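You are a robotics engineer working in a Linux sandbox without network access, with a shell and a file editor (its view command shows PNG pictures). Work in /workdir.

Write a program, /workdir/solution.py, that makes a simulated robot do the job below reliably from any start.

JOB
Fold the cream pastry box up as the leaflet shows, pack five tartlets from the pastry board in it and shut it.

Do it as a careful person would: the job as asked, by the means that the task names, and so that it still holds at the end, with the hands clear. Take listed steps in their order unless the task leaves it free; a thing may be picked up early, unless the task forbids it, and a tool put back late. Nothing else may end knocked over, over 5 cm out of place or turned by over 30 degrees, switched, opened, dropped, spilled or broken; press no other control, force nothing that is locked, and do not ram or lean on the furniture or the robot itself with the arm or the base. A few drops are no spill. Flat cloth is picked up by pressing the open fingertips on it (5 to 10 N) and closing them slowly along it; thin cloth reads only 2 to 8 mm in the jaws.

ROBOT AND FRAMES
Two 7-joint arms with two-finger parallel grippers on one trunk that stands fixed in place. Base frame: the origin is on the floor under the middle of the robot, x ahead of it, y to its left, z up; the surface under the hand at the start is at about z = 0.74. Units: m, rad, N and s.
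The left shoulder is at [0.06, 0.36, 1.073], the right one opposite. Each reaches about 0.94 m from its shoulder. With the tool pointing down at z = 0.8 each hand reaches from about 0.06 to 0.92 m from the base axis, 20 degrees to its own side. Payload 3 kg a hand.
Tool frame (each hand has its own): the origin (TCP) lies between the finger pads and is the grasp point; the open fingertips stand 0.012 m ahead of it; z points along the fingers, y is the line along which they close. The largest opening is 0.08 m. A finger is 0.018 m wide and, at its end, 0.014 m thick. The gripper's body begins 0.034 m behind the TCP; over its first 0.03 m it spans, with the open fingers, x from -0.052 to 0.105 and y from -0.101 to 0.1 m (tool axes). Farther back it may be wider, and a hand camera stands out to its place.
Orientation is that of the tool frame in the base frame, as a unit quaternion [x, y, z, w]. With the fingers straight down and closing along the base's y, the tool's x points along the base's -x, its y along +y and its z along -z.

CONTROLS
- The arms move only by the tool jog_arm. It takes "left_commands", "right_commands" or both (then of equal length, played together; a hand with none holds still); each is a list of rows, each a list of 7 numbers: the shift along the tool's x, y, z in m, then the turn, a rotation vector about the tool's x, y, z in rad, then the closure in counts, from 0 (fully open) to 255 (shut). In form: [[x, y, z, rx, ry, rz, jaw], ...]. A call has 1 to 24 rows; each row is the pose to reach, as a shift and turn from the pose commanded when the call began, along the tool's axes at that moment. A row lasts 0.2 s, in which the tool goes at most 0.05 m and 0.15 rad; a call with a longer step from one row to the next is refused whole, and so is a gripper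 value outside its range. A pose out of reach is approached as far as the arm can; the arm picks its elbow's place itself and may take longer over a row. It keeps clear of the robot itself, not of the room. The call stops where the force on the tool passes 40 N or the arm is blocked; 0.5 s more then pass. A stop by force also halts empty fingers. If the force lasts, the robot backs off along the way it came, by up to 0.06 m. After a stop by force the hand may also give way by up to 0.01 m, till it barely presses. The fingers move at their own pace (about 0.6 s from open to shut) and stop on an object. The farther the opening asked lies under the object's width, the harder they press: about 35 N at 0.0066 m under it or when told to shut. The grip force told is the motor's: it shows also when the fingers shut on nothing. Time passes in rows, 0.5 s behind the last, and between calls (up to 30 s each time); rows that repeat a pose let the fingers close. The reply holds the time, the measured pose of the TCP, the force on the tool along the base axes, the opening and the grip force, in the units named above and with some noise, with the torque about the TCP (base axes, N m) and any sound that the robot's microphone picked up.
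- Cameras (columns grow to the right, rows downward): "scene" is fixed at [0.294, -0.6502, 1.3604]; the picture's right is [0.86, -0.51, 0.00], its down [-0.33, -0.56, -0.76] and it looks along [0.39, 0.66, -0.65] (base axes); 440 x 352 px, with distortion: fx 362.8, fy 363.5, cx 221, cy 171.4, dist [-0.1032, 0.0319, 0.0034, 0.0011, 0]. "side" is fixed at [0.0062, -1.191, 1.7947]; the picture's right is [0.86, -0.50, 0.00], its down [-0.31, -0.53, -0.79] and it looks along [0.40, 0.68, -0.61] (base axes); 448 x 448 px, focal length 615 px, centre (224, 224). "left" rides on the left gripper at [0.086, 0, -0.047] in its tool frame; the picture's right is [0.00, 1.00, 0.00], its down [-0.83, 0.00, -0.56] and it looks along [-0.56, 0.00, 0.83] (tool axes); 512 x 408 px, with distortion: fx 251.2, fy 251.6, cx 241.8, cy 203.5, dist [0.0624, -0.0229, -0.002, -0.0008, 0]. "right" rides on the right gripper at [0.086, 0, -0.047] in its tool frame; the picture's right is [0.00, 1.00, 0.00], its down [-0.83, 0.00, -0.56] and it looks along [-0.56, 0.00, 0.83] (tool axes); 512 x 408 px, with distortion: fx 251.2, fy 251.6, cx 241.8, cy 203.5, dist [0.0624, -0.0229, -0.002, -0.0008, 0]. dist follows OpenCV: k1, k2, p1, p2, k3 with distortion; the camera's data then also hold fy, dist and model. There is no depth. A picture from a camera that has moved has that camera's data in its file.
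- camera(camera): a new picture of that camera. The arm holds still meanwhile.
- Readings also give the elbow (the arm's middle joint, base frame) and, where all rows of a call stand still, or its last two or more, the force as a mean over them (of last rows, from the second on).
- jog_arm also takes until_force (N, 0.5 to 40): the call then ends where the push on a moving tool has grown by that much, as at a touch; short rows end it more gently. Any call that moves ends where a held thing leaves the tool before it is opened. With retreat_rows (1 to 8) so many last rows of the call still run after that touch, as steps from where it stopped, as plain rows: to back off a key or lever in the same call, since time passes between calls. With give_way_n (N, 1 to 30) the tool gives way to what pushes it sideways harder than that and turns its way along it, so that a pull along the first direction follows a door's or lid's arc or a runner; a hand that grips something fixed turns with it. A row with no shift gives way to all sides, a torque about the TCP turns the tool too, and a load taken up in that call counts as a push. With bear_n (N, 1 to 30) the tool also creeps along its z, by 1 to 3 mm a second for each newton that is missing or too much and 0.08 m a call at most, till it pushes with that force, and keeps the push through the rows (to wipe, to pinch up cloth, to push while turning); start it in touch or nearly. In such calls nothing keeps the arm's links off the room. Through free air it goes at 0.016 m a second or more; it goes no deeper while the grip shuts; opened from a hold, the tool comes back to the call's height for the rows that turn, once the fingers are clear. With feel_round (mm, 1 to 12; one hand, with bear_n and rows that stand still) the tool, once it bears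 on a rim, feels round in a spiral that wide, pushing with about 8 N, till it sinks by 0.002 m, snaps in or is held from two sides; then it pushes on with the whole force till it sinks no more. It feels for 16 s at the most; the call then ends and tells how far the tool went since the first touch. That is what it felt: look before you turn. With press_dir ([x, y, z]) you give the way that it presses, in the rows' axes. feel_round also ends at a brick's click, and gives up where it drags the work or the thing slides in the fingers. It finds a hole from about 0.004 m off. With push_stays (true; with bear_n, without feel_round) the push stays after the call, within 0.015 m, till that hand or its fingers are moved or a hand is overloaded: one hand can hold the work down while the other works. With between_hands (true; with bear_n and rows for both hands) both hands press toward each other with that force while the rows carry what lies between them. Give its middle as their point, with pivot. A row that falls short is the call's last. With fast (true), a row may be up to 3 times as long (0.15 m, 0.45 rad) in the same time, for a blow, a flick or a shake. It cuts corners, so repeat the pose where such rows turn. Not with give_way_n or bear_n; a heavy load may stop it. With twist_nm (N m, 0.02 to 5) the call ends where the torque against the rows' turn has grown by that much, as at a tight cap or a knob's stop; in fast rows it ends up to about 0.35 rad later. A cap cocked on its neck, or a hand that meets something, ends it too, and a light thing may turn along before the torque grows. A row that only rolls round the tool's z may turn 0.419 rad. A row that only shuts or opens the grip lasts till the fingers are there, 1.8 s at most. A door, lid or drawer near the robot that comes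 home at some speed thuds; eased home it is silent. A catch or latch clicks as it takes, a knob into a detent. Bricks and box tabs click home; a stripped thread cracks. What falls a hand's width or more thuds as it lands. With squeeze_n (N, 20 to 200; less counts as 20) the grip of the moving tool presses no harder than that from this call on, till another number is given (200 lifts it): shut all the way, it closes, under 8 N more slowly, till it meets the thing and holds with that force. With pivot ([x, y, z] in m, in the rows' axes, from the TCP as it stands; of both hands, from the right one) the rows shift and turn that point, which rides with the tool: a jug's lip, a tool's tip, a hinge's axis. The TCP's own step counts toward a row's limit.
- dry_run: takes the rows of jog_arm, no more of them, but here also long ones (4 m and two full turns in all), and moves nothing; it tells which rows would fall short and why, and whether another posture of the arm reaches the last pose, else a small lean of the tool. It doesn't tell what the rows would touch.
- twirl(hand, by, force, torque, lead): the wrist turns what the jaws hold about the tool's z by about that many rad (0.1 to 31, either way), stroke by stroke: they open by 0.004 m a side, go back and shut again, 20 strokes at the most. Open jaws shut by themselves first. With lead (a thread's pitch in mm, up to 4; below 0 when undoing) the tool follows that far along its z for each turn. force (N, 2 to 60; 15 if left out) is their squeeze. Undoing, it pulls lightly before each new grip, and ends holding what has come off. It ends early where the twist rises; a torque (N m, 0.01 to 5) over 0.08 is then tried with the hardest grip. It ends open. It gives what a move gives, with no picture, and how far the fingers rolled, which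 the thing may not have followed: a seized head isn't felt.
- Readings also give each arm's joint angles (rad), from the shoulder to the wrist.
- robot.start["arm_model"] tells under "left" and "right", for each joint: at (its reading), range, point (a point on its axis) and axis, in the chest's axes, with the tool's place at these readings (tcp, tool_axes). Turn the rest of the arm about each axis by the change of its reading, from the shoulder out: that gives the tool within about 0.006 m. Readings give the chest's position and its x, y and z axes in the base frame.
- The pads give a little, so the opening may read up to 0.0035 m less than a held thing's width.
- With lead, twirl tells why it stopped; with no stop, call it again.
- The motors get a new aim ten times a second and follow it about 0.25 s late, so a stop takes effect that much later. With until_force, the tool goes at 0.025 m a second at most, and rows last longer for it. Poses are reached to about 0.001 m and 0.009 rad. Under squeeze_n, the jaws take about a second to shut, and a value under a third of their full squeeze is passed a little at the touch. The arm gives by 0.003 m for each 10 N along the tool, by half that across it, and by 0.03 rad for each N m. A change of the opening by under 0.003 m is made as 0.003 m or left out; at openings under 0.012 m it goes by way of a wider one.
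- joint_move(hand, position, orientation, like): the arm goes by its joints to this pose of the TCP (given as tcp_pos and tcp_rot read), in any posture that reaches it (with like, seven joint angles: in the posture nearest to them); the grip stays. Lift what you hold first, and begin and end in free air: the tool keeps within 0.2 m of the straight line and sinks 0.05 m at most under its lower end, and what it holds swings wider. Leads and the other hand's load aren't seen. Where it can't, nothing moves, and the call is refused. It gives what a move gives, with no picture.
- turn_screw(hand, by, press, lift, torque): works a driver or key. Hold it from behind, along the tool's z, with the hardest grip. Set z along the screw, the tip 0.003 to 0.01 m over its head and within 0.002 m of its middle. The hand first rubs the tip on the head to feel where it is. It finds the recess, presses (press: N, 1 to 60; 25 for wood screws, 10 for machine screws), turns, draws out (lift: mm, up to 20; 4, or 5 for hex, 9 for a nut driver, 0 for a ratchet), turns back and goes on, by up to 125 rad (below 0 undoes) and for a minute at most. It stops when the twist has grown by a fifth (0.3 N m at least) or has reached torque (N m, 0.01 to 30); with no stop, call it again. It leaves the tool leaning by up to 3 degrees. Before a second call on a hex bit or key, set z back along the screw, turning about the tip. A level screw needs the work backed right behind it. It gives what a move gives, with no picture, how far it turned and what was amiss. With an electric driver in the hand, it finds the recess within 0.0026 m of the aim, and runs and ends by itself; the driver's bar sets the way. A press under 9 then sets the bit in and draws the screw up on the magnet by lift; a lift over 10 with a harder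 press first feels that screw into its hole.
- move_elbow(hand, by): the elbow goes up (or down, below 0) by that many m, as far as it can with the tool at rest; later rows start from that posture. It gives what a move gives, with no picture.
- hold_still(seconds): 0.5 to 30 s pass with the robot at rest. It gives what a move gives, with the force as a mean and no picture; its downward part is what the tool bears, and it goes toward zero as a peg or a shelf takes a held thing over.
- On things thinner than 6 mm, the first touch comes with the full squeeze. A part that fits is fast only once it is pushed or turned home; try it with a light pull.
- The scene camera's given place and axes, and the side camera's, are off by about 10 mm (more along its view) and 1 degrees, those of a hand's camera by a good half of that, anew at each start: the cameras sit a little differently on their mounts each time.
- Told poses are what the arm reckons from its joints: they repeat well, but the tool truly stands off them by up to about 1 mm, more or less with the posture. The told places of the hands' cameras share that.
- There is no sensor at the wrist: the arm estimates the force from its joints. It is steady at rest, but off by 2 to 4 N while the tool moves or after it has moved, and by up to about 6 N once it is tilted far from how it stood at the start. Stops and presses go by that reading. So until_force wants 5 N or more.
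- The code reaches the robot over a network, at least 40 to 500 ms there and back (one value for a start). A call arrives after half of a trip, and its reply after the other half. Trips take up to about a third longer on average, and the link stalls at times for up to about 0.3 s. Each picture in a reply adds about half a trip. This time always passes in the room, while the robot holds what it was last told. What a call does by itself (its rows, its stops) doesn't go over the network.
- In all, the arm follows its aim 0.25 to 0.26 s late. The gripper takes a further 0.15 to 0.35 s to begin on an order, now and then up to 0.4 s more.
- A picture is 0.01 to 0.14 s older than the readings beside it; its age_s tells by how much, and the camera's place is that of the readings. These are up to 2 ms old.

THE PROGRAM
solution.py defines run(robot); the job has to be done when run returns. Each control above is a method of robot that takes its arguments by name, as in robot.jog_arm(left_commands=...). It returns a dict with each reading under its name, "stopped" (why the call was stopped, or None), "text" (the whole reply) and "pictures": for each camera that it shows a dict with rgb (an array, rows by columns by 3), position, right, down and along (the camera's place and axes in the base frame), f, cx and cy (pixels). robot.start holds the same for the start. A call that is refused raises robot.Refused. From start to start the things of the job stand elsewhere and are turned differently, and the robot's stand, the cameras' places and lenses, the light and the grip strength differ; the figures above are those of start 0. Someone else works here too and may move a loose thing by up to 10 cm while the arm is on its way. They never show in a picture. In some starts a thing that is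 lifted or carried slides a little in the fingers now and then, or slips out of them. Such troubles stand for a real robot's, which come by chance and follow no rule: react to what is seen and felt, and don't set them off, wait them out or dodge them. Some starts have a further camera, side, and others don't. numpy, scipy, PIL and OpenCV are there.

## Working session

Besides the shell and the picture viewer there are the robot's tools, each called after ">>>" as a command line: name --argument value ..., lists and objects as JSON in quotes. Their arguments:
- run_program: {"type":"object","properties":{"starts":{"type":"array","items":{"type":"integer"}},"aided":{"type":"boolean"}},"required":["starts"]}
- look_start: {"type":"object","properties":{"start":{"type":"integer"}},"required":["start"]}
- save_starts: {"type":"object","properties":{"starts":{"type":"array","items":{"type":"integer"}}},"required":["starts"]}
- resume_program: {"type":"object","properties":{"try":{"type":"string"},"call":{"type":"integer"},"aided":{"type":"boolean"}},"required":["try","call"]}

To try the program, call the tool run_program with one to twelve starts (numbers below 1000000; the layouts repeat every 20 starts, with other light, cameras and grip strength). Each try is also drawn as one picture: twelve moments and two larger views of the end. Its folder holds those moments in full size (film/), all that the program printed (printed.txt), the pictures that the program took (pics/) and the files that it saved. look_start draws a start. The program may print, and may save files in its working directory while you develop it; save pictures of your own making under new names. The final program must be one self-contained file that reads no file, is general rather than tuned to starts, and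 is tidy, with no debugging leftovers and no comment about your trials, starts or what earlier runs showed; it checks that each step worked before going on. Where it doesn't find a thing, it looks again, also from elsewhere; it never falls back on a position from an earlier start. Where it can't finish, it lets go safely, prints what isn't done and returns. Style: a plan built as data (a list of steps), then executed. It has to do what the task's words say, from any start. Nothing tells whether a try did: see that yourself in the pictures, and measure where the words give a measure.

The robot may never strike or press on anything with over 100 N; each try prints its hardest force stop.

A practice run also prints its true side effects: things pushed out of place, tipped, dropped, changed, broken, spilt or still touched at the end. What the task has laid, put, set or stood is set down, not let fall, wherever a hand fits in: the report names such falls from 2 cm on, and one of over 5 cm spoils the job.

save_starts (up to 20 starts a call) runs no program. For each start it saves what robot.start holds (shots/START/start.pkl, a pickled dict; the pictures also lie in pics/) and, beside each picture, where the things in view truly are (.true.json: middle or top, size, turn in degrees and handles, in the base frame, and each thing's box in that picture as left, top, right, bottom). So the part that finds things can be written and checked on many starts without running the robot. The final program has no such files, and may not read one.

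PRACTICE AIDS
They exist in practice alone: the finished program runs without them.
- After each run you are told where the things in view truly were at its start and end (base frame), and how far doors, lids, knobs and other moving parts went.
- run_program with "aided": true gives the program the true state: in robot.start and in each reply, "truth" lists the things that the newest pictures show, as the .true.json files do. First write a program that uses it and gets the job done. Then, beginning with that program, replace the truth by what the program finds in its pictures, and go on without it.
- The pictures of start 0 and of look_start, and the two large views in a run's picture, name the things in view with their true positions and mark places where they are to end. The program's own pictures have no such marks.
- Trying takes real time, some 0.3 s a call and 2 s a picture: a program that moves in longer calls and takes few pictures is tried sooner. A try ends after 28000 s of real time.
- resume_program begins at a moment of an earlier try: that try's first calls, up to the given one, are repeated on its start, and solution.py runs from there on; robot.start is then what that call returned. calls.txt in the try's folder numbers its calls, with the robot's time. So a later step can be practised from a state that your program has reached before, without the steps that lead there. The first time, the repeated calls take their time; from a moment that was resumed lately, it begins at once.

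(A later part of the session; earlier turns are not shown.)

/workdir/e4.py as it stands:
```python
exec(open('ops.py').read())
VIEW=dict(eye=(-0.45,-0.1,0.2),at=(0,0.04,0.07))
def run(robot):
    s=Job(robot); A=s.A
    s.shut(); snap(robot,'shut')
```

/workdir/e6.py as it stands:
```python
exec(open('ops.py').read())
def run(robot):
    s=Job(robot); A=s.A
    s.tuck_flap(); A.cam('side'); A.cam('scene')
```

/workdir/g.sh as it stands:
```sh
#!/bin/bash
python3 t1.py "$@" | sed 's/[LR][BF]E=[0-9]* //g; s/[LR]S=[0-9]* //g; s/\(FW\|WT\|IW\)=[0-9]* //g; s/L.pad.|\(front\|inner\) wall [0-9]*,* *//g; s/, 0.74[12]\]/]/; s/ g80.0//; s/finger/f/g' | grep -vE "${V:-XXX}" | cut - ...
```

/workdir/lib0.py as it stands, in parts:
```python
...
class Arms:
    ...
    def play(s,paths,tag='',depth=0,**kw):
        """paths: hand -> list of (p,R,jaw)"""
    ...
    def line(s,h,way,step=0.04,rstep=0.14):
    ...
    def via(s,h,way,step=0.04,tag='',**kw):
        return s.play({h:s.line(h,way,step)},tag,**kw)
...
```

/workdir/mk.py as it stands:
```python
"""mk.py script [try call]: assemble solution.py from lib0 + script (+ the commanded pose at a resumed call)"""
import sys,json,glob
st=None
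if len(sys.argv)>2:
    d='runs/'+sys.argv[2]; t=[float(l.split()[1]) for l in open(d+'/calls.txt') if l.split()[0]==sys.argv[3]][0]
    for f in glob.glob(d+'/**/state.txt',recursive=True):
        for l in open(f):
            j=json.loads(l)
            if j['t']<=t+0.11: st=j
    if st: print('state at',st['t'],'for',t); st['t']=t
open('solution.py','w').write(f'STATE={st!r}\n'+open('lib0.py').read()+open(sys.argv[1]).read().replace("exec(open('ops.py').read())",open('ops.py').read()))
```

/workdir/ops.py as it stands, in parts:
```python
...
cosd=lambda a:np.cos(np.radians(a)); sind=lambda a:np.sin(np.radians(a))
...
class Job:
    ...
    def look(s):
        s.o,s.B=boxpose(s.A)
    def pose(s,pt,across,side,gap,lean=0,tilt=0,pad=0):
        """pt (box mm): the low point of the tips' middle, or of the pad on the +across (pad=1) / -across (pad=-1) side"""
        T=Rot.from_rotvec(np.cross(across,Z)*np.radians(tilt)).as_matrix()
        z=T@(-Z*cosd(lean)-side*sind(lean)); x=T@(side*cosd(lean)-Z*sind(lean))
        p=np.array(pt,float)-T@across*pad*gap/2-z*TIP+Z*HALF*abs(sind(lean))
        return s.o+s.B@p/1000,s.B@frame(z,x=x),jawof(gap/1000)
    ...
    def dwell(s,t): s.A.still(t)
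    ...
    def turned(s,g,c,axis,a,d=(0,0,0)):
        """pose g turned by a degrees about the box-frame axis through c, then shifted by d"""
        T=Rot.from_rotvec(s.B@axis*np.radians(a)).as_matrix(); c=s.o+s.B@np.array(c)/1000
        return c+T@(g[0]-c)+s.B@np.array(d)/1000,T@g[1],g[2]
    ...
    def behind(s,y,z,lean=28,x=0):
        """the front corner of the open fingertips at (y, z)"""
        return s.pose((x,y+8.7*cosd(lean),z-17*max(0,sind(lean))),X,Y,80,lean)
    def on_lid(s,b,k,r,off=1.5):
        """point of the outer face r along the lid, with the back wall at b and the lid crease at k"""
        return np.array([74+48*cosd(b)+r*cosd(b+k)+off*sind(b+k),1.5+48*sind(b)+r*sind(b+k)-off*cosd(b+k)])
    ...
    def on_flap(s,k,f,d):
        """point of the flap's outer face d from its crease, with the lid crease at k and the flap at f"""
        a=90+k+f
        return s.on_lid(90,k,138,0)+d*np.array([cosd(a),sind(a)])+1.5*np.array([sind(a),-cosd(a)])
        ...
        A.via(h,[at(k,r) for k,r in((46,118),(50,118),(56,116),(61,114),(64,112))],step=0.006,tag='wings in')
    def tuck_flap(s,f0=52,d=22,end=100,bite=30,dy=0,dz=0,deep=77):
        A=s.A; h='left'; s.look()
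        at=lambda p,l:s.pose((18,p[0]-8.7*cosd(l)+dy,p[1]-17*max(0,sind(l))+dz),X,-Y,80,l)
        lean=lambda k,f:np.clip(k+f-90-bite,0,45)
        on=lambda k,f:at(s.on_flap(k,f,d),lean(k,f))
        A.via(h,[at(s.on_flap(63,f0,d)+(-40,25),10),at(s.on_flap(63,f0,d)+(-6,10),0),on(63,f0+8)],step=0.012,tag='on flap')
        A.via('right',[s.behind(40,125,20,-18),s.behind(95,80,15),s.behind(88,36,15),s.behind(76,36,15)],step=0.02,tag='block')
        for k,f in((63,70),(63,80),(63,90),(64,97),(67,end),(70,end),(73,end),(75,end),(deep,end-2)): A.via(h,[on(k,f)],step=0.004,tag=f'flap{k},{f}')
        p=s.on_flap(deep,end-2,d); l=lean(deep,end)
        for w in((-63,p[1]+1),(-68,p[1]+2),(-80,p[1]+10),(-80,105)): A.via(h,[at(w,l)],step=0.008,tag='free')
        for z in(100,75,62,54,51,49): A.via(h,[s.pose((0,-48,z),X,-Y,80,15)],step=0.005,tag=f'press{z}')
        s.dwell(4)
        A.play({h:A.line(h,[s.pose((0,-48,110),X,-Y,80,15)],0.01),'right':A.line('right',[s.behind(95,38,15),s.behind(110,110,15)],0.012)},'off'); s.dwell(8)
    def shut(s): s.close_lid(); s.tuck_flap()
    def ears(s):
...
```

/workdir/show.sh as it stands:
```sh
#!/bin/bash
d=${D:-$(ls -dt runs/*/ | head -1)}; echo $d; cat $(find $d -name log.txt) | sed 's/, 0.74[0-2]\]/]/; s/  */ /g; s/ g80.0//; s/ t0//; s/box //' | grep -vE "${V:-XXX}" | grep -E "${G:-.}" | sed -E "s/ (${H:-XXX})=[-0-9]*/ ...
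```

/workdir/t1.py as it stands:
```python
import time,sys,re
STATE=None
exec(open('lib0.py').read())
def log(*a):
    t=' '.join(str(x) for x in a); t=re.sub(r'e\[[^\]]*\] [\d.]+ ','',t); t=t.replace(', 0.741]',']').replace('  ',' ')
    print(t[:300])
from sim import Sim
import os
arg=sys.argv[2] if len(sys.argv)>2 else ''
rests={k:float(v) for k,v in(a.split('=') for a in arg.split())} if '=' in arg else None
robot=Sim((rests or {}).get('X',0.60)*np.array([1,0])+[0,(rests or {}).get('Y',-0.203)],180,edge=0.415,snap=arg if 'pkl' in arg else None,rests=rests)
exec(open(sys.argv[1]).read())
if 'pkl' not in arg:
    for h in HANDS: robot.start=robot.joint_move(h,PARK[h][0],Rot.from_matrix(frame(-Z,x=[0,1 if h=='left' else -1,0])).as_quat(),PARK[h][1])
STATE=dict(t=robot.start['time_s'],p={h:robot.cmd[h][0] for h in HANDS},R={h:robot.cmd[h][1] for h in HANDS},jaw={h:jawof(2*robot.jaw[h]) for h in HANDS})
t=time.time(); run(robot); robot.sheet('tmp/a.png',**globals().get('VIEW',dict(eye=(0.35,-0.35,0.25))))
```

```bash
cd /workdir && D=runs/045_start0 H="[LR]S|FW|IW|WT|[LR]FE" W=200 ./show.sh | tail -32; cat runs/045_start0/printed.txt | tail -30; D=runs/050_start0 H="[LR]S|FW|IW|WT|[LR][BF]E" W=200 ./show.sh | tail -32
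```

```text
[397.3] to flap l: F[-1.5 2.6 -1. ] g79.5 r: F[-0.8 1. 1.6] g11.9 | [0.592, -0.1] 180.0 BW=5 LBE=91 LLW=89 lid=6 RBE=91 RLW=91
[399.7] under r: F[0.6 0.6 0.6] g11.9 | [0.592, -0.1] 180.0 BW=5 LBE=91 LLW=89 lid=6 RBE=91 RLW=91
[402.7] catch l: F[-4.1 4.1 15.4] g79.5 | [0.592, -0.101, 0.759] 180.0 t10 BW=5 LBE=91 LLW=89 lid=6 LF=35 RBE=91 RLW=91
[406.4] flap up r: F[ 0.3 -1.5 1.6] g11.9 | [0.592, -0.101, 0.76] 180.0 t11 BW=5 LBE=91 LLW=89 lid=5 LF=117 RBE=91 RLW=91
[409.0] flap over r: F[-1.6 -3.6 5.2] g12.2 | [0.592, -0.101, 0.76] 180.0 t11 BW=5 LBE=91 LLW=89 lid=5 LF=172 RBE=91 RLW=91
[416.7] still L [-3.42, 3.69, 14.97] R [-1.25, -3.03, 4.88] [0.592, -0.101, 0.76] 180.0 t11 BW=5 LBE=91 LLW=89 lid=5 LF=172 RBE=91 RLW=91
[419.5] off r: F[ 0. 1.3 -0.4] g11.9 | [0.592, -0.101, 0.76] 180.0 t11 BW=5 LBE=91 LLW=89 lid=5 LF=102 RBE=91 RLW=91
[421.5] lift l: F[-0.3 0.6 -1.1] g79.5 | [0.592, -0.099] 180.0 BW=5 LBE=91 LLW=89 lid=6 LF=102 RBE=91 RLW=91
[424.2] to shut l: F[-1.8 0. 0.1] g79.5 r: F[1.7 0.9 0.3] | [0.592, -0.099] 180.0 lid=6 LF=102
[426.0] hold l: F[-8.1 2.1 22.9] g79.5 | [0.593, -0.099] 180.0 lid=6 LF=102
[428.2] under r: F[-1.1 1.3 0.7] | [0.593, -0.099] 180.0 LLW=89 lid=6 LF=102 RLW=91
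[431.1] lid up r: F[0.3 0.8 0.4] | [0.593, -0.099] 180.0 LLW=89 lid=18 LF=102 RLW=91
[432.7] lid up r: F[-1.9 1.2 0.6] | [0.593, -0.099] 180.0 LLW=89 lid=25 LF=102 RLW=91
[434.6] lid over r: F[-0.4 0.9 2.8] g79.8 | [0.593, -0.099] 180.0 LLW=89 lid=37 LF=102 RLW=91
[435.8] shut42 r: F[-1.1 -0.3 0.8] | [0.593, -0.099] 180.0 t1 LLW=89 lid=41 LF=102 RLW=91
[437.0] shut46 r: F[1.4 0.8 1.3] g79.8 | [0.593, -0.099] 180.0 t1 LLW=89 lid=45 LF=102 RLW=91
[438.3] shut50 r: F[0.8 1.1 1.5] | [0.593, -0.099] 180.0 t1 LLW=89 lid=49 LF=102 RLW=91
[439.7] shut56 r: F[1.4 1.9 0.6] | [0.593, -0.099, 0.743] 180.0 t1 LLW=89 lid=55 LF=102 RLW=91
[443.3] leave l: F[-0.8 0.1 -0.8] g79.5 | [0.593, -0.095] 179.0 BW=90 LLW=89 lid=54 LF=102 RLW=91
[444.8] shut62 r: F[-0.1 1.8 0.8] | [0.593, -0.093] 179.0 LLW=89 lid=60 LF=102 RLW=91
[446.0] shut68 r: F[0. 2.1 1.2] | [0.594, -0.092] 179.0 LLW=89 lid=66 LF=102 RLW=91
[447.2] shut74 r: F[-0.2 2.6 2.2] | [0.594, -0.092] 179.0 LLW=89 lid=72 LF=102 RLW=91
[448.3] shut78 r: F[0.2 2. 2. ] | [0.594, -0.092] 179.0 LLW=89 lid=76 LF=102 RLW=91
[449.3] shut82 r: F[0.1 1.7 2.3] | [0.594, -0.092] 179.0 LLW=89 lid=81 LF=102 RLW=91
[450.6] shut86 r: F[1. 0.9 1.6] | [0.594, -0.089] 179.0 LLW=89 lid=85 LF=102 RLW=91
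[451.6] shut88 r: F[0.6 1.3 2.7] | [0.593, -0.088] 179.0 LLW=89 lid=87 LF=102 RLW=91
[452.6] shut90 r: F[-0.4 1.9 2.1] | [0.593, -0.087] 178.0 LLW=89 lid=89 LF=102 RLW=91
[453.6] press-2 r: F[-0.3 2.3 2.2] | [0.594, -0.086] 178.0 LLW=89 lid=90 LF=102 RLW=91
[454.7] press-4 r: F[0.5 2.1 2.4] | [0.594, -0.086] 178.0 LLW=89 lid=91 LF=102 RLW=91
[455.7] press-6 r: F[0. 1.6 2.8] | [0.594, -0.086] 178.0 lid=93 LF=102 RLW=91
[458.4] off r: F[0.1 2.1 0.5] | [0.595, -0.071] 179.0 LLW=89 lid=64 LF=102 RLW=91
[462.0] still L [-1.71, -0.53, 0.24] R [0.08, 2.12, 0.75] [0.595, -0.071] 179.0 LLW=89 lid=64 LF=102 RLW=91
[483.8] grip+ l: F[ 1.2 0.7 -2.1] g43.5 | [0.59, -0.096] -179.0 BW=6 LLW=90 lid=6 LF=52 RLW=90
grip force 3.4
[487.9] to l: F[-0.7 1.9 -0.5] g43.5 | box [0.59, -0.096] -179.0 LF=52
[489.7] lower l: F[ 0.6 0.8 -1.6] g43.5 | [0.59, -0.096] -179.0 BW=6
[492.5] let go l: F[-0.1 1.5 2.9] g51.6 | [0.59, -0.096] -179.0 LF=52
[[0.55, -0.134, 0.752], [0.632, -0.132, 0.752], [0.549, -0.064, 0.752], [0.631, -0.063, 0.752], [0.59, -0.098, 0.752]]
[496.4] to lid l: F[-0.9 0.8 1.2] g79.5 r: F[-2. 1.4 1.2] | [0.59, -0.096] -179.0 lid=6 LF=52
[498.2] hold l: F[-4.3 1.3 17.9] g79.5 | [0.59, -0.096] -179.0 lid=6 LF=52
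[501.2] under r: F[-0.7 1.8 -0.5] | [0.59, -0.096] -179.0 LLW=90 lid=7 LF=53
[505.1] lid up r: F[-0.1 0.7 0.2] | [0.59, -0.096] -179.0 LLW=90 lid=25 LF=53
[507.7] lid over r: F[ 0.1 -0.3 0. ] | [0.59, -0.096] -179.0 LLW=90 lid=42 LF=53 RLW=90
[510.1] leave l: F[-3.1 -0.1 2.2] g79.5 | [0.59, -0.096] -179.0 LLW=90 lid=42 LF=53 RLW=90
[512.8] wings in r: F[-0.5 1.6 2.7] | [0.59, -0.095] -179.0 LLW=90 lid=63 LF=53 RLW=90
[515.6] on flap l: F[0.6 3.5 0.4] g79.5 | [0.59, -0.095] -179.0 LLW=90 lid=64 LF=57
[518.7] block r: F[-0.7 -0.8 0.5] | [0.59, -0.094] -179.0 BW=89 lid=64 LF=61
[519.7] flap63,75 l: F[-1.3 4. 1. ] g79.5 | [0.59, -0.094] -179.0 BW=88 lid=64 LF=74
[520.7] flap63,90 l: F[-1.7 3.5 2.5] g79.5 | [0.59, -0.094] -179.0 BW=88 lid=69 LF=74
[521.6] flap63,100 l: F[-1. 6.9 1.2] g79.5 | [0.59, -0.094] -179.0 BW=85 lid=72 LF=76
[522.4] flap64,108 l: F[-1.4 7.3 3.3] g79.5 | [0.591, -0.094] -179.0 BW=85 lid=76 LF=70
[523.4] flap67,116 l: F[ 0.4 10.9 4.4] g79.5 | [0.591, -0.095] -179.0 BW=86 lid=79 LF=68
[524.5] flap70,116 l: F[-0.3 8.4 4.3] g79.5 | [0.591, -0.095] -179.0 BW=86 lid=82 LF=53
[525.5] flap73,116 l: F[-0.3 8.2 1.3] g79.5 | [0.591, -0.095] -179.0 BW=87 lid=85 LF=53
[526.5] flap76,114 l: F[0.2 6.2 2.5] g79.5 | [0.591, -0.095] -179.0 BW=87 lid=87 LF=43
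[527.8] flap79.5,108 l: F[1.4 5.7 7.1] g79.5 | [0.591, -0.095] -179.0 BW=87 lid=90 LF=25
[528.6] free l: F[1.3 7.2 6.7] g79.5 | [0.591, -0.095] -179.0 BW=87 lid=90 LF=25
[529.4] free l: F[-0.3 -3. 5.3] g79.8 | [0.591, -0.094] -179.0 BW=90 lid=86 LF=29
[530.5] free l: F[-1.1 0.8 0.3] g79.5 | [0.591, -0.094] -179.0 BW=89 lid=82 LF=44
[532.3] free l: F[-0.7 0.3 -2.2] g79.5 | [0.591, -0.091] -179.0 BW=84 lid=68 LF=45
[534.1] free l: F[-0.7 -0.3 0.9] g79.5 | [0.59, -0.082] -179.0 BW=71 lid=53 LF=72 RLW=89
[536.0] press90 l: F[-2.2 1.6 3.4] g79.5 | [0.593, -0.08] -179.0 BW=69 lid=59 LF=80
[537.4] press75 l: F[-8.8 5.3 25.9] g79.5 | [0.593, -0.08] -179.0 BW=69 lid=59 LF=84
[538.8] press62 l: F[0.8 2.9 3.3] g79.5 | [0.593, -0.081] -179.0 BW=69 lid=58 LF=83 stopped in row 4 (left hand): the force on the tool passed its limit at 44 N (the readings are from after the stop)
```

```bash
cd /workdir && ls runs runs/002_start0/pics tmp | head -150
```

```text
runs:
002_start0
003_start0
004_start0
005_start0
006_start0
007_start0
008_start0
009_start0
010_start0
011_start0
012_start0
013_start0
014_start0
015_start0
016_start0
017_start0
018_start0
019_start0
020_start0
021_start0
022_start0
023_start0
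024_start0
025_start0
026_start0
027_start0
028_start0
029_start0
030_start0
031_start0
032_start0
033_start0
034_start0
035_start0
036_start0
037_start0
038_start0
039_start0
040_start0
041_start0
042_start0
043_start0
044_start0
045_start0
046_start0
047_start0
048_start0
049_start0
050_start0
051_start0

runs/002_start0/pics:
000_left.json
000_left.png
000_right.json
000_right.png
000_scene.json
000_scene.png
000_side.json
000_side.png
002_right.json
002_right.png
004_right.json
004_right.png
007_right.json
007_right.png
009_right.json
009_right.png
011_right.json
011_right.png
014_right.json
014_right.png
016_right.json
016_right.png
018_right.json
018_right.png

tmp:
a.png
b.png
e_sides_ears.py
ears.pkl
front.pkl
frontup.pkl
lay.py
lidup.pkl
m.txt
ops_old.py
ops_ramp.py
ov.py
r.txt
rolled.pkl
s0_left.png
s0_right.png
s0_scene.png
s0_side.png
scenes.png
shut.pkl
sides.pkl
tray.pkl
tucked.pkl
wings.pkl
```

```bash
cd /workdir && python3 - <<'E'
s=open('ops.py').read()
a=s.index("    def tuck_flap("); b=s.index("    def shut(s)")
new='''    def tuck_flap(s,f0=52,d=28,l=40,end=173,dy=0,dz=0):
        A=s.A; s.look()
        at=lambda p:s.pose((18,p[0]-8.7*cosd(l)+dy,p[1]-17*sind(l)+dz),X,-Y,80,l)
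        top=lambda k,r:s.behind(*(s.on_lid(88,k+2,r)+(0,np.clip((k-62)/3.6,0,7.8))),28,-18)
        on=lambda k,a,d=d:at(s.on_flap(k,a-k,d)+(1.5,0))
        A.via('left',[at(s.on_flap(63,f0,d)+(-45,10)),at(s.on_flap(63,f0,d)+(-10,8)),on(63,118)],step=0.012,tag='on flap')
        for a in(130,142,154,164,end): A.via('left',[on(63.5,a)],step=0.005,tag=f'flap{a}')
        for k,dd in((66,d),(68,d),(70,d),(72,d),(74,d-4),(76,d-8.5),(78,d-13)):
            A.play({'left':A.line('left',[on(k,end+max(0,k-73)/2,dd)],0.003),'right':A.line('right',[top(k,112)],0.003)},f'down{k}')
        A.via('left',[at((-75,70)),at((-120,90))],step=0.008,tag='free')
        for k in(81,84,87,90,91.5): A.via('right',[top(k,112)],step=0.004,tag=f'home{k}')
        s.dwell(6)
        A.via('right',[top(85,112),top(70,112),top(55,112)],step=0.006,tag='off'); s.dwell(8)
'''
open('ops.py','w').write(s[:a]+new+s[b:])
E
LOAD=0.1 ./g.sh e4.py tmp/wings.pkl
```

```text
state restored
[214.4] to lid l: F[-0. -0. 0.] r: F[ 0. -0. -0.] g80.0 | box [0.589, -0.096] -179.5 t0 BW=8 LLW=92 lid=6 LF=45 RLW=92 {}
[216.1] hold l: F[ 0. -0.3 17.2] | box [0.589, -0.096] -179.5 t0 BW=8 LLW=92 lid=6 LF=45 RLW=92 {L.pada|wall top 9, L.padb|wall top 9}
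[219.0] under r: F[-0. -1.1 0.4] | box [0.589, -0.096] -179.5 t0 BW=4 LLW=92 lid=7 LF=65 RLW=92 {L.pada|wall top 9, L.padb|wall top 9, R.body|lid flap 2}
[222.7] lid up r: F[ 0. -1.  0.1] | box [0.589, -0.096] -179.5 t0 BW=71 LLW=92 lid=26 LF=45 RLW=92 {L.pada|wall top 9, L.padb|wall top 9, R.body|lid flap 1, R.fa|lid 0, R.fb|lid 0, R.pada|lid 1, R.padb|lid 1}
[225.2] lid over r: F[ 0. -1.5 1. ] | box [0.589, -0.096] -179.4 t0 BW=90 LLW=92 lid=41 LF=45 RLW=92 {L.pada|wall top 9, L.padb|wall top 9, R.pada|lid 1, R.padb|lid 1}
[227.5] leave l: F[ 0. -0. -0.] | box [0.589, -0.095] -179.4 t0 BW=90 LLW=92 lid=41 LF=45 RLW=92 {L.pada|wall top 2, L.padb|wall top 2, R.pada|lid 1, R.padb|lid 1}
[230.0] wings in r: F[-0.  0.9 2.8] | box [0.589, -0.095] -179.4 t0 BW=83 LLW=92 lid=71 LF=45 RLW=92 {R.pada|lid 1, R.padb|lid 1, R.fa|lid 1, R.fb|lid 1}
[232.3] on flap l: F[-0.  0.5 0. ] | box [0.589, -0.095] -179.4 t0 BW=83 LLW=92 lid=71 LF=51 RLW=92 {R.fa|lid 1, R.fb|lid 1}
[233.2] flap130 l: F[-0.  0.3 0.6] | box [0.589, -0.095] -179.4 t0 BW=83 LLW=92 lid=71 LF=60 RLW=92 {R.fa|lid 1, R.fb|lid 1, L.fa|lid flap 0, L.fb|lid flap 0}
[234.1] flap142 l: F[-0.  1.4 0.6] | box [0.589, -0.095] -179.4 t0 BW=83 LLW=92 lid=71 LF=68 RLW=92 {R.fa|lid 1, R.fb|lid 1, L.fa|lid flap 1, L.fb|lid flap 1}
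[235.0] flap154 l: F[-0.1 2.5 0.3] | box [0.589, -0.095] -179.4 t0 BW=83 LLW=92 lid=71 LF=79 RLW=92 {R.fa|lid 1, R.fb|lid 1, L.pada|lid flap 1, L.padb|lid flap 1}
[235.7] flap164 l: F[-0.2 3. -0.2] | box [0.589, -0.095] -179.4 t0 BW=83 LLW=92 lid=71 LF=89 RLW=92 {R.fa|lid 2, R.fb|lid 2, L.pada|lid flap 2, L.padb|lid flap 1}
[236.4] flap173 l: F[-0.1 3. -0.8] | box [0.589, -0.095] -179.4 t0 BW=83 LLW=92 lid=71 LF=98 RLW=92 {R.fa|lid 2, R.fb|lid 2, L.pada|lid flap 2, L.padb|lid flap 1}
[237.5] down66 l: F[-0.1 2.4 0.5] r: F[-0. -0.5 2.4] g80.0 | box [0.589, -0.095] -179.3 t0 BW=84 LLW=92 lid=73 LF=96 RLW=92 {R.fa|lid 2, R.fb|lid 2, L.pada|lid flap 2, L.padb|lid flap 1, R.pada|lid 2, R.padb|lid 2}
[238.4] down68 l: F[-0.1 2.3 0.5] r: F[-0. -0.3 2.2] g80.0 | box [0.589, -0.095] -179.3 t0 BW=84 LLW=92 lid=74 LF=95 RLW=92 {R.pada|lid 1, R.padb|lid 1, L.pada|lid flap 2, L.padb|lid flap 1}
[239.3] down70 l: F[-0.1 2.2 0.5] r: F[-0. -0.2 2. ] g80.0 | box [0.589, -0.096] -179.3 t0 BW=85 LLW=92 lid=76 LF=93 RLW=92 {R.pada|lid 1, R.padb|lid 1, L.pada|lid flap 2, L.padb|lid flap 1}
[240.2] down72 l: F[-0.1 2.1 0.5] r: F[-0. -0.2 1.8] g80.0 | box [0.589, -0.096] -179.3 t0 BW=85 LLW=92 lid=77 LF=92 RLW=92 {R.pada|lid 1, R.padb|lid 1, L.pada|lid flap 2, L.padb|lid flap 1}
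[241.1] down74 l: F[-0.1 2.9 -1.5] r: F[ 0. -1.1 4.6] g80.0 | box [0.589, -0.096] -179.3 t0 BW=85 LLW=92 lid=78 LF=90 RLW=92 {R.pada|lid 3, R.padb|lid 3, L.pada|lid flap 2, L.padb|lid flap 1}
[242.0] down76 l: F[-0.  2.2 -1. ] r: F[ 0. -3.2 11.3] g80.0 | box [0.589, -0.096] -179.3 t0 BW=85 LLW=92 lid=78 LF=89 RLW=92 {R.pada|lid 6, R.padb|lid 6, L.pada|lid flap 2, L.padb|lid flap 1}
[242.9] down78 l: F[-0.  1.6 -0.8] r: F[ 0.1 -5.1 18.5] g80.0 | box [0.589, -0.096] -179.3 t0 BW=85 LLW=92 lid=79 LF=89 RLW=92 {R.pada|lid 10, R.padb|lid 10, L.pada|lid flap 1, L.padb|lid flap 0}
[245.2] free l: F[ 0. -0. -0.] | box [0.589, -0.096] -179.3 t0 BW=85 LLW=92 lid=79 LF=88 RLW=92 {R.pada|lid 10, R.padb|lid 9}
[246.1] home81 r: F[ 0.1 -7.4 29.9] | box [0.589, -0.096] -179.3 t0 BW=85 LLW=92 lid=79 LF=88 RLW=92 {R.pada|lid 16, R.padb|lid 15}
[247.0] home84 r: F[ 0.1 -9.4 42. ] | box [0.589, -0.095] -179.3 t0 BW=85 LLW=92 lid=79 LF=88 RLW=92 right FORCE 43 row 1 {R.pada|lid 22, R.padb|lid 21}
[247.9] home87 r: F[ 0.2 -10.9 54.2] | box [0.589, -0.095] -179.3 t0 BW=85 LLW=92 lid=79 LF=88 RLW=92 right FORCE 49 row 0 right FORCE 55 row 1 {R.pada|lid 28, R.padb|lid 27}
[248.8] home90 r: F[ 0.2 -11.7 66.5] | box [0.589, -0.095] -179.3 t0 BW=85 LLW=92 lid=79 LF=88 RLW=92 right FORCE 61 row 0 right FORCE 68 row 1 {R.pada|lid 34, R.padb|lid 33}
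[249.5] home91.5 r: F[ 0.2 -11.9 73.6] | box [0.589, -0.095] -179.3 t0 BW=85 LLW=91 lid=79 LF=88 RLW=91 right FORCE 75 row 0 {R.pada|lid 37, R.padb|lid 37}
[250.1] still L [0.0, 0.0, -0.0] R [0.2, -12.0, 73.5] box [0.589, -0.095] -179.3 t0 BW=85 LLW=91 lid=79 LF=88 RLW=91 WT=95
[253.0] off r: F[-0. -1.  0.6] | box [0.589, -0.094] -179.4 t0 BW=81 LLW=92 lid=65 LF=53 RLW=92 right FORCE 61 row 0 right FORCE 47 row 1 {R.pada|lid 34, R.padb|lid 33, R.fa|lid 1, R.fb|lid 0}
[253.6] still L [0.0, 0.0, -0.0] R [-0.0, -1.0, 0.6] box [0.589, -0.094] -179.4 t0 BW=81 LLW=92 lid=65 LF=53 RLW=92 WT=86
```

```bash
cd /workdir && python3 - <<'E'
s=open('ops.py').read()
a=s.index("    def tuck_flap("); b=s.index("    def shut(s)")
new='''    def tuck_flap(s,f0=52,d=28,l=40,Y1=-56.5,dy=0,dz=0):
        A=s.A; s.look()
        at=lambda p:s.pose((18,p[0]-8.7*cosd(l)+dy,p[1]-17*sind(l)+dz),X,-Y,80,l)
        top=lambda k,r:s.behind(*(s.on_lid(88,k+2,r)+(0,np.clip((k-62)/3.6,0,7.8))),28,-18)
        on=lambda k,a,d=d:at(s.on_flap(k,a-k,d)+(2,0))
        A.via('left',[at(s.on_flap(63,f0,d)+(-45,10)),at(s.on_flap(63,f0,d)+(-10,8))]+[on(63.5,a) for a in(118,130,142,154,160)],step=0.009,tag='on flap')
        for k,y,z in((66,-58,79),(68,Y1-0.5,74),(70,Y1,69),(72,Y1,66),(74,Y1,65),(76,Y1,65),(78,Y1-1,65)):
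            A.play({'left':A.line('left',[at((y,z))],0.003),'right':A.line('right',[top(k,112)],0.003)},f'down{k}')
        A.via('left',[at((-75,70)),at((-120,90))],step=0.008,tag='free')
        for k in(81,84,87,90,91.5): A.via('right',[top(k,112)],step=0.004,tag=f'home{k}')
        s.dwell(6)
        A.via('right',[top(85,112),top(70,112),top(55,112)],step=0.006,tag='off'); s.dwell(8)
'''
open('ops.py','w').write(s[:a]+new+s[b:])
E
LOAD=0.1 ./g.sh e4.py tmp/wings.pkl | tail -18; python3 mk.py e6.py 050_start0 221
```

```text
[230.0] wings in r: F[-0.  0.9 2.8] | box [0.589, -0.095] -179.4 t0 BW=83 LLW=92 lid=71 LF=45 RLW=92 {R.pada|lid 1, R.padb|lid 1, R.fa|lid 1, R.fb|lid 1}
[233.5] on flap l: F[-0.2 3.2 -0.4] | box [0.589, -0.095] -179.4 t0 BW=83 LLW=92 lid=71 LF=86 RLW=92 {R.fa|lid 2, R.fb|lid 2, L.fa|lid flap 1, L.fb|lid flap 1, L.pada|lid flap 2, L.padb|lid flap 1}
[234.6] down66 l: F[-0.2 2.7 0.2] r: F[-0. -0.5 2.9] g80.0 | box [0.589, -0.095] -179.4 t0 BW=84 LLW=92 lid=72 LF=91 RLW=92 {R.fa|lid 2, R.fb|lid 2, L.pada|lid flap 2, L.padb|lid flap 1, R.pada|lid 2, R.padb|lid 2}
[235.5] down68 l: F[-0.1 2.7 -0.2] r: F[-0. -0.6 3.3] g80.0 | box [0.589, -0.095] -179.3 t0 BW=84 LLW=92 lid=74 LF=95 RLW=92 {R.pada|lid 2, R.padb|lid 2, L.pada|lid flap 2, L.padb|lid flap 1}
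[236.4] down70 l: F[-0.1 2.7 -0.3] r: F[-0. -0.6 3.2] g80.0 | box [0.589, -0.096] -179.3 t0 BW=85 LLW=92 lid=75 LF=98 RLW=92 {R.pada|lid 2, R.padb|lid 1, L.pada|lid flap 2, L.padb|lid flap 1}
[237.3] down72 l: F[-0.1 2.9 -1.5] r: F[-0. -1.1 4.7] g80.0 | box [0.589, -0.096] -179.3 t0 BW=85 LLW=92 lid=77 LF=99 RLW=92 {R.pada|lid 3, R.padb|lid 2, L.pada|lid flap 2, L.padb|lid flap 1}
[238.2] down74 l: F[-0.1 3.3 -2.4] r: F[-0. -1.4 5.9] g80.0 | box [0.589, -0.096] -179.3 t0 BW=85 LLW=92 lid=78 LF=99 RLW=92 {R.pada|lid 4, R.padb|lid 3, L.pada|lid flap 2, L.padb|lid flap 1}
[239.1] down76 l: F[-0.1 3.8 -3. ] r: F[-0. -1.6 6.7] g80.0 | box [0.589, -0.096] -179.3 t0 BW=85 LLW=92 lid=79 LF=99 RLW=92 {R.pada|lid 4, R.padb|lid 4, L.pada|lid flap 3, L.padb|lid flap 2}
[240.0] down78 l: F[-0.1 4.5 -3.2] r: F[-0.1 -1.9 7.1] g80.0 | box [0.589, -0.096] -179.2 t0 BW=86 LLW=92 lid=81 LF=95 RLW=92 {R.pada|lid 5, R.padb|lid 4, L.pada|lid flap 4, L.padb|lid flap 2}
[242.5] free l: F[ 0. -0. -0.] | box [0.589, -0.096] -179.2 t0 BW=86 LLW=92 lid=82 LF=91 RLW=92 {R.pada|lid 2, R.padb|lid 2}
[243.4] home81 r: F[-0.1 -0.1 3. ] | box [0.589, -0.096] -179.2 t0 BW=86 LLW=92 lid=84 LF=91 RLW=92 {R.pada|lid 2, R.padb|lid 1}
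[244.3] home84 r: F[-0.1 0.4 2.9] | box [0.589, -0.096] -179.2 t0 BW=87 LLW=92 lid=87 LF=90 RLW=92 {R.pada|lid 2, R.padb|lid 2}
[245.2] home87 r: F[-0.1 0.8 2.8] | box [0.589, -0.096] -179.2 t0 BW=87 LLW=92 lid=90 LF=89 RLW=92 {R.pada|lid 2, R.padb|lid 2}
[246.1] home90 r: F[-0.1 1.3 2.8] | box [0.589, -0.096] -179.2 t0 BW=87 LLW=92 lid=92 LF=87 RLW=92 {R.pada|lid 2, R.padb|lid 2}
[246.8] home91.5 r: F[-0.1 1.4 3. ] | box [0.589, -0.096] -179.2 t0 BW=87 LLW=92 lid=94 LF=86 RLW=92 {R.pada|lid 2, R.padb|lid 2}
[247.4] still L [0.0, 0.0, -0.0] R [-0.1, 1.3, 2.8] box [0.589, -0.096] -179.2 t0 BW=87 LLW=92 lid=94 LF=86 RLW=92 WT=86
[250.3] off r: F[ 0. -0.9 0.2] | box [0.589, -0.096] -179.4 t0 BW=81 LLW=92 lid=65 LF=56 RLW=92 {R.pada|lid 1, R.padb|lid 0, R.fa|lid 1, R.fb|lid 0}
[250.9] still L [0.0, 0.0, -0.0] R [0.0, -0.8, 0.3] box [0.589, -0.096] -179.4 t0 BW=81 LLW=92 lid=65 LF=56 RLW=92 WT=85
state at 512.8 for 512.8
```

>>> resume_program --try "050_start0" --call 221 --aided true

```text
start 0: the program ran to its end; ended at 550 s after 19 calls; force stops 0; side effects: tart box lid is still touched; picture: runs/052_start0/film.png
truly, at the start (base frame, m): cream pastry box middle [0.665, -0.058, 0.741], turned 169.0 degrees; tartlet middle [0.637, 0.191, 0.761], turned -83.0 degrees; cream pastry box inside top [0.665, -0.059, 0.743], turned 169.0 degrees; tartlet middle [0.717, 0.164, 0.761], turned -58.0 degrees; tartlet middle [0.557, 0.217, 0.761], turned -108.0 degrees; tartlet middle [0.702, 0.253, 0.761], turned -8.0 degrees; tartlet middle [0.622, 0.28, 0.761], turned -33.0 degrees; cream pastry box back wall middle [0.646, -0.154, 0.741], turned to -0.0 degrees (shut 90.0, open 0.0); cream pastry box right back ear middle [0.528, -0.131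, 0.741], turned to 0.0 degrees (shut 90.0, open 0.0); cream pastry box right lid wing middle [0.52, -0.228, 0.741], turned to 0.0 degrees (shut 90.0, open 0.0); cream pastry box lid middle [0.629, -0.246, 0.741], turned to 0.0 degrees (shut 90.0, open 0.0); cream pastry box right side middle [0.546, -0.035, 0.741], turned to 0.0 degrees (shut 90.0, open 0.0); cream pastry box lid flap middle [0.612, -0.333, 0.741], turned to 0.0 degrees (shut 90.0, open 0.0); cream pastry box left back ear middle [0.765, -0.176, 0.741], turned to 0.0 degrees (shut 90.0, open 0.0); cream pastry box left lid wing middle [0.736, -0.269, 0.741], turned to 0.0 degrees (shut 90.0, open 0.0); cream pastry box left side middle [0.783, -0.081, 0.741], turned to 0.0 degrees (shut 90.0, open 0.0)
truly, at the end (base frame, m): cream pastry box middle [0.59, -0.113, 0.741], turned -179.0 degrees; cream pastry box lid flap middle [0.589, -0.053, 0.86], turned to 19.1 degrees (shut 90.0, open 0.0); cream pastry box lid middle [0.59, -0.132, 0.823], turned to 67.3 degrees (shut 90.0, open 0.0); cream pastry box wall top middle [0.589, -0.042, 0.79], turned to 87.0 degrees (shut 90.0, open 0.0); cream pastry box left lid wing middle [0.682, -0.12, 0.808], turned to 89.7 degrees (shut 90.0, open 0.0); cream pastry box front wall middle [0.589, -0.039, 0.766], turned to 89.4 degrees (shut 90.0, open 0.0); cream pastry box left side middle [0.687, -0.112, 0.766], turned to 89.9 degrees (shut 90.0, open 0.0); cream pastry box right lid wing middle [0.498, -0.122, 0.808], turned to 89.7 degrees (shut 90.0, open 0.0); cream pastry box back wall middle [0.591, -0.19, 0.766], turned to 83.6 degrees (shut 90.0, open 0.0); cream pastry box left back ear middle [0.66, -0.183, 0.766], turned to 89.2 degrees (shut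 90.0, open 0.0); cream pastry box right side middle [0.493, -0.114, 0.766], turned to 89.7 degrees (shut 90.0, open 0.0); cream pastry box right back ear middle [0.521, -0.185, 0.766], turned to 89.2 degrees (shut 90.0, open 0.0); leaflet middle [0.965, -0.175, 0.873], turned -100.0 degrees
truly, parts that move: cream pastry box back wall turns from 90 (shut) to 0 (open) degrees: -0 at the start, -0 to 90.5 on the way, 83.6 at the end; cream pastry box right back ear turns from 90 (shut) to 0 (open) degrees: 0 at the start, 0 to 90.7 on the way, 89.2 at the end; cream pastry box right lid wing turns from 90 (shut) to 0 (open) degrees: 0 at the start, 0 to 89.8 on the way, 89.7 at the end; cream pastry box lid turns from 90 (shut) to 0 (open) degrees: 0 at the start, 0 to 88.6 on the way, 67.3 at the end; cream pastry box right side turns from 90 (shut) to 0 (open) degrees: 0 at the start, 0 to 89.7 on the way, 89.7 at the end; cream pastry box lid flap turns from 90 (shut) to 0 (open) degrees: 0 at the start, 0 to 72.3 on the way, 19.1 at the end; cream pastry box left back ear turns from 90 (shut) to 0 (open) degrees: 0 at the start, 0 to 90.7 on the way, 89.2 at the end; cream pastry box left lid wing turns from 90 (shut) to 0 (open) degrees: 0 at the start, 0 to 89.7 on the way, 89.7 at the end
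```

```bash
cd /workdir && H="[LR]S|[LR][BF]E|FW|IW|WT|[LR]LW" W=220 ./show.sh
```

```text
runs/052_start0/
[516.2] on flap l: F[1.7 2.1 1.2] | [0.59, -0.107] -179.0 BW=90 lid=67 LF=72
[517.4] down66 l: F[-1. 1.7 0.2] r: F[-1.7 1.9 -0.3] g80.0 | [0.59, -0.109] -179.0 BW=89 lid=71 LF=69
[518.6] down68 l: F[-1.8 1.4 -0.1] r: F[-1.3 2.3 -0.1] g80.0 | [0.59, -0.111] -179.0 BW=88 lid=74 LF=67
[519.6] down70 l: F[ 0.2 1.7 -0.3] r: F[-0.7 2.4 0.3] g80.0 | [0.59, -0.113] -179.0 BW=88 lid=76 LF=66
[520.7] down72 l: F[-1.1 -0.8 1.3] r: F[-0.3 3. 0.2] g80.0 | [0.59, -0.113] -179.0 BW=88 lid=78 LF=64
[521.7] down74 l: F[-1.2 0.4 0.9] r: F[-0.5 3. 0. ] g79.8 | [0.59, -0.113] -179.0 BW=88 lid=79 LF=59
[522.8] down76 l: F[-1.6 -0.2 0.7] r: F[-1.9 2.4 1.3] g80.0 | [0.59, -0.113] -179.0 BW=88 lid=80 LF=53
[523.8] down78 l: F[-1.5 -0.3 0.8] r: F[-0.5 1.7 1.1] g80.0 | [0.59, -0.113] -179.0 BW=89 lid=81 LF=53
[526.4] free l: F[-1.1 0.1 -1.1] | [0.59, -0.113] -179.0 BW=89 lid=81 LF=53
[527.5] home81 r: F[0. 1.2 2.3] | [0.59, -0.113] -179.0 BW=90 lid=83 LF=53
[528.5] home84 r: F[-1.4 1.5 4.9] | [0.59, -0.113] -179.0 BW=90 lid=85 LF=44
[529.5] home87 r: F[-2.1 1.3 8.3] | [0.59, -0.113] -179.0 BW=90 lid=86 LF=30
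[530.6] home90 r: F[-3.6 0.6 11.9] | [0.59, -0.113] -179.0 BW=90 lid=88 LF=9
[531.4] home91.5 r: F[-6.4 -1. 17.9] | [0.59, -0.113] -179.0 BW=90 lid=89 LF=4
[538.0] still L [-1.08, 0.32, -1.23] R [-5.6, 0.56, 18.2] [0.59, -0.113] -179.0 BW=90 lid=88 LF=4
[541.1] off r: F[-1. 0.5 0.4] | [0.59, -0.113] -179.0 BW=84 lid=67 LF=19
[549.7] still L [-1.04, 0.36, -1.19] R [-0.87, 0.56, 0.31] [0.59, -0.113] -179.0 BW=84 lid=67 LF=19
```

View /workdir/runs/052_start0/film.png

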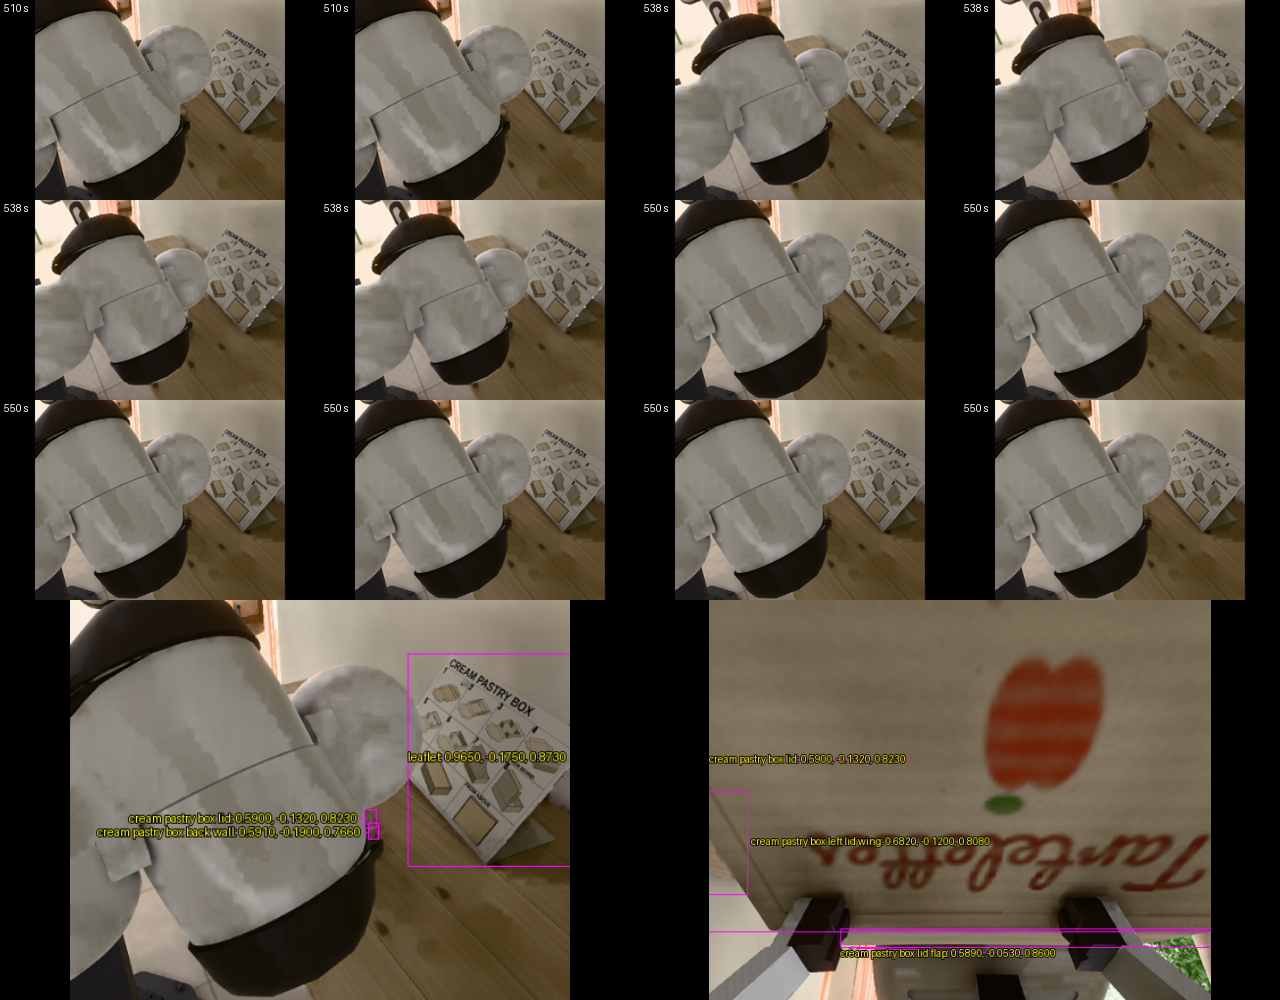

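```bash
cd /workdir
python3 - <<'E'
s=open('ops.py').read()
a=s.index("    def tuck_flap("); b=s.index("    def shut(s)")
new='''    def straddle(s,k,y=76.5,z=40,x=0):
        """one fingertip behind the back wall, the other on the lid with its crease at k"""
        t=90-k+np.degrees(np.arcsin(((49.5-z)*sind(k)+1.5+(74-y)*cosd(k))/80))
        return s.pose((x,y,z),Y,X,80,0,-t,pad=1)
    def tuck_flap(s,f0=52,d=28,l=40,Y1=-56,dy=0,dz=0):
        A=s.A; s.look()
        at=lambda p:s.pose((18,p[0]-8.7*cosd(l)+dy,p[1]-17*sind(l)+dz),X,-Y,80,l)
        on=lambda k,a,d=d:at(s.on_flap(k,a-k,d)+(2,0))
        n=np.array([0,cosd(63),sind(63)]); flat=s.straddle(63,*s.on_lid(90,63,-7))
        spin=lambda a,r:s.turned(flat,(0,*s.on_lid(90,63,33)),n,a,(-18*a/90,*(s.on_lid(90,63,r)-s.on_lid(90,63,33))))
        A.via('right',[spin(a,33+a*0.8) for a in range(90,-1,-10)]+[s.straddle(63,81,44),s.straddle(63,80),s.straddle(63)],step=0.012,tag='straddle')
        A.via('left',[at(s.on_flap(63,f0,d)+(-45,10)),at(s.on_flap(63,f0,d)+(-10,8))]+[on(63.5,a) for a in(118,130,142,154,160)],step=0.009,tag='on flap')
        for k,y,z in((66,-58,79),(68,Y1-0.5,74),(70,Y1,69),(72,Y1,66),(74,Y1,65),(76,Y1,65),(78,Y1-1,65)):
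            A.play({'left':A.line('left',[at((y,z))],0.003),'right':A.line('right',[s.straddle(k)],0.003)},f'down{k}')
        A.via('left',[at((-75,70)),at((-120,90))],step=0.008,tag='free')
        for k in(81,84,87,90,92): A.via('right',[s.straddle(k)],step=0.004,tag=f'home{k}')
        s.dwell(6)
        A.via('right',[s.straddle(85),s.straddle(70),s.straddle(60,90,60),s.straddle(60,120,140)],step=0.01,tag='off'); s.dwell(8)
'''
open('ops.py','w').write(s[:a]+new+s[b:])
E
LOAD=0.1 ./g.sh e4.py tmp/wings.pkl | tail -20; python3 mk.py e6.py 050_start0 221
```

```text
[222.7] lid up r: F[ 0. -1.  0.1] | box [0.589, -0.096] -179.5 t0 BW=71 LLW=92 lid=26 LF=45 RLW=92 {L.pada|wall top 9, L.padb|wall top 9, R.body|lid flap 1, R.fa|lid 0, R.fb|lid 0, R.pada|lid 1, R.padb|lid 1}
[225.2] lid over r: F[ 0. -1.5 1. ] | box [0.589, -0.096] -179.4 t0 BW=90 LLW=92 lid=41 LF=45 RLW=92 {L.pada|wall top 9, L.padb|wall top 9, R.pada|lid 1, R.padb|lid 1}
[227.5] leave l: F[ 0. -0. -0.] | box [0.589, -0.095] -179.4 t0 BW=90 LLW=92 lid=41 LF=45 RLW=92 {L.pada|wall top 2, L.padb|wall top 2, R.pada|lid 1, R.padb|lid 1}
[230.0] wings in r: F[-0.  0.9 2.8] | box [0.589, -0.095] -179.4 t0 BW=83 LLW=92 lid=71 LF=45 RLW=92 {R.pada|lid 1, R.padb|lid 1, R.fa|lid 1, R.fb|lid 1}
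[234.9] straddle r: F[ 3.1 -2.7 25.8] g78.4 | box [0.584, -0.096] 179.9 t0 BW=87 LLW=92 lid=61 LF=45 RLW=92 {R.fa|lid 3, R.fb|lid 13, R.padb|lid 14}
[238.4] on flap l: F[-0.1 0.6 -0.1] | box [0.583, -0.096] 179.8 t0 BW=87 LLW=92 lid=61 LF=46 RLW=92 {R.fa|lid 3, R.fb|lid 8, R.padb|lid 21, L.fb|lid flap 1}
[239.5] down66 l: F[-0.3 3.6 -1.1] r: F[ 1.6 -5.9 24.9] g78.6 | box [0.583, -0.096] 179.8 t0 BW=86 LLW=92 lid=64 LF=46 RLW=92 {R.fa|lid 8, R.padb|lid 18, L.fb|lid flap 5}
[240.4] down68 l: F[-0.5 6.3 -2.4] r: F[ 1.4 -8.6 25.2] g78.8 | box [0.583, -0.096] 179.9 t0 BW=85 LLW=92 lid=67 LF=48 RLW=92 {R.fa|lid 10, R.padb|lid 17, L.fb|lid flap 6, R.pada|lid 1, L.fa|lid flap 1}
[241.3] down70 l: F[-0.7 9. -3.8] r: F[ 1.2 -11.2 23.3] g79.5 | box [0.583, -0.095] 180.0 t0 BW=84 LLW=92 lid=70 LF=48 RLW=92 {R.fa|lid 15, R.pada|lid 8, R.padb|lid 15, L.fa|lid flap 3, L.fb|lid flap 7, R.padb|back wall 1
[242.2] down72 l: F[-0.9 11.5 -5. ] r: F[ 1.2 -12.  23.8] g79.6 | box [0.583, -0.095] -180.0 t0 BW=84 LLW=92 lid=71 LF=47 RLW=92 {R.padb|back wall 9, R.fa|lid 8, R.pada|lid 12, L.fa|lid flap 4, L.fb|lid flap 9}
[242.9] down74 l: F[-1.1 15.5 -6.2] r: F[ 1.1 -12.7 24.7] g79.7 | box [0.583, -0.096] -179.9 t0 BW=84 LLW=92 lid=73 LF=43 RLW=92 {R.padb|back wall 6, R.fa|lid 15, R.pada|lid 15, L.fa|lid flap 6, L.fb|lid flap 10}
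[243.6] down76 l: F[-2. 20.2 -6.1] r: F[ 0.7 -13.8 25.4] g79.6 | box [0.583, -0.096] -179.7 t0 BW=84 LLW=91 lid=74 LF=36 RLW=91 {R.padb|back wall 2, R.fa|lid 17, R.pada|lid 12, L.fa|lid flap 9, L.fb|lid flap 11, R.
[244.3] down78 l: F[-2.5 22.4 -2.8] r: F[ 0.5 -15.9 24.1] g79.6 | box [0.583, -0.097, 0.744] -179.6 t2 BW=85 LLW=90 lid=78 LF=21 RLW=90 {R.fb|back wall 2, R.padb|back wall 6, R.fa|lid 16, R.pada|lid 13, L.fa|lid flap 10, 
[246.8] free l: F[ 0. -0. -0.] | box [0.583, -0.097] -179.6 t0 BW=89 LLW=92 lid=74 LF=37 RLW=92 {R.fb|back wall 2, R.padb|back wall 19, R.fa|lid 12, R.pada|lid 6, L.fa|lid flap 7, L.fb|lid flap 8}
[247.5] home81 r: F[ 0.3 -1.2 21.7] g79.7 | box [0.583, -0.097] -179.6 t0 BW=89 LLW=92 lid=76 LF=37 RLW=92 {R.padb|back wall 19, R.fa|lid 3}
[248.2] home84 r: F[ 0.3 -0.9 21.6] g79.7 | box [0.583, -0.097] -179.6 t0 BW=90 LLW=92 lid=79 LF=37 RLW=92 {R.padb|back wall 19, R.fa|lid 3}
[248.9] home87 r: F[ 0.3 -0.9 21.5] g79.7 | box [0.583, -0.097] -179.6 t0 BW=90 LLW=92 lid=82 LF=37 RLW=92 {R.padb|back wall 19, R.fa|lid 3}
[249.6] home90 r: F[ 0.2 -0.8 21.4] g79.7 | box [0.583, -0.097] -179.6 t0 BW=90 LLW=92 lid=84 LF=37 RLW=92 {R.padb|back wall 19, R.fa|lid 3}
[250.3] home92 r: F[ 0.2 -0.6 21.6] g79.7 | box [0.583, -0.097] -179.6 t0 BW=90 LLW=92 lid=86 LF=32 RLW=92 {R.padb|back wall 19, R.fa|lid 5}
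[250.9] still L [0.0, 0.0, -0.0] R [0.2, -0.6, 21.6] box [0.583, -0.097] -179.6 t0 BW=90 LLW=92 lid=86 LF=31 RLW=92 WT=85
state at 512.8 for 512.8<string>:246: RuntimeWarning: invalid value encountered in arcsin
numpy/linalg/_linalg.py:2431: RuntimeWarning: invalid value encountered in det
  r = _umath_linalg.det(a, signature=signature)
Traceback (most recent call last):
  File "/workdir/t1.py", line 16, in <module>
    t=time.time(); run(robot); robot.sheet('tmp/a.png',**globals().get('VIEW',dict(eye=(0.35,-0.35,0.25))))
                   ~~~^^^^^^^
  File "<string>", line 5, in run
  File "<string>", line 262, in shut
  File "<string>", line 261, in tuck_flap
  File "<string>", line 85, in via
  File "<string>", line 77, in line
  File "scipy/spatial/transform/_rotation.pyx", line 1159, in scipy.spatial.transform._rotation.Rotation.from_matrix
numpy.linalg.LinAlgError: SVD did not converge
```

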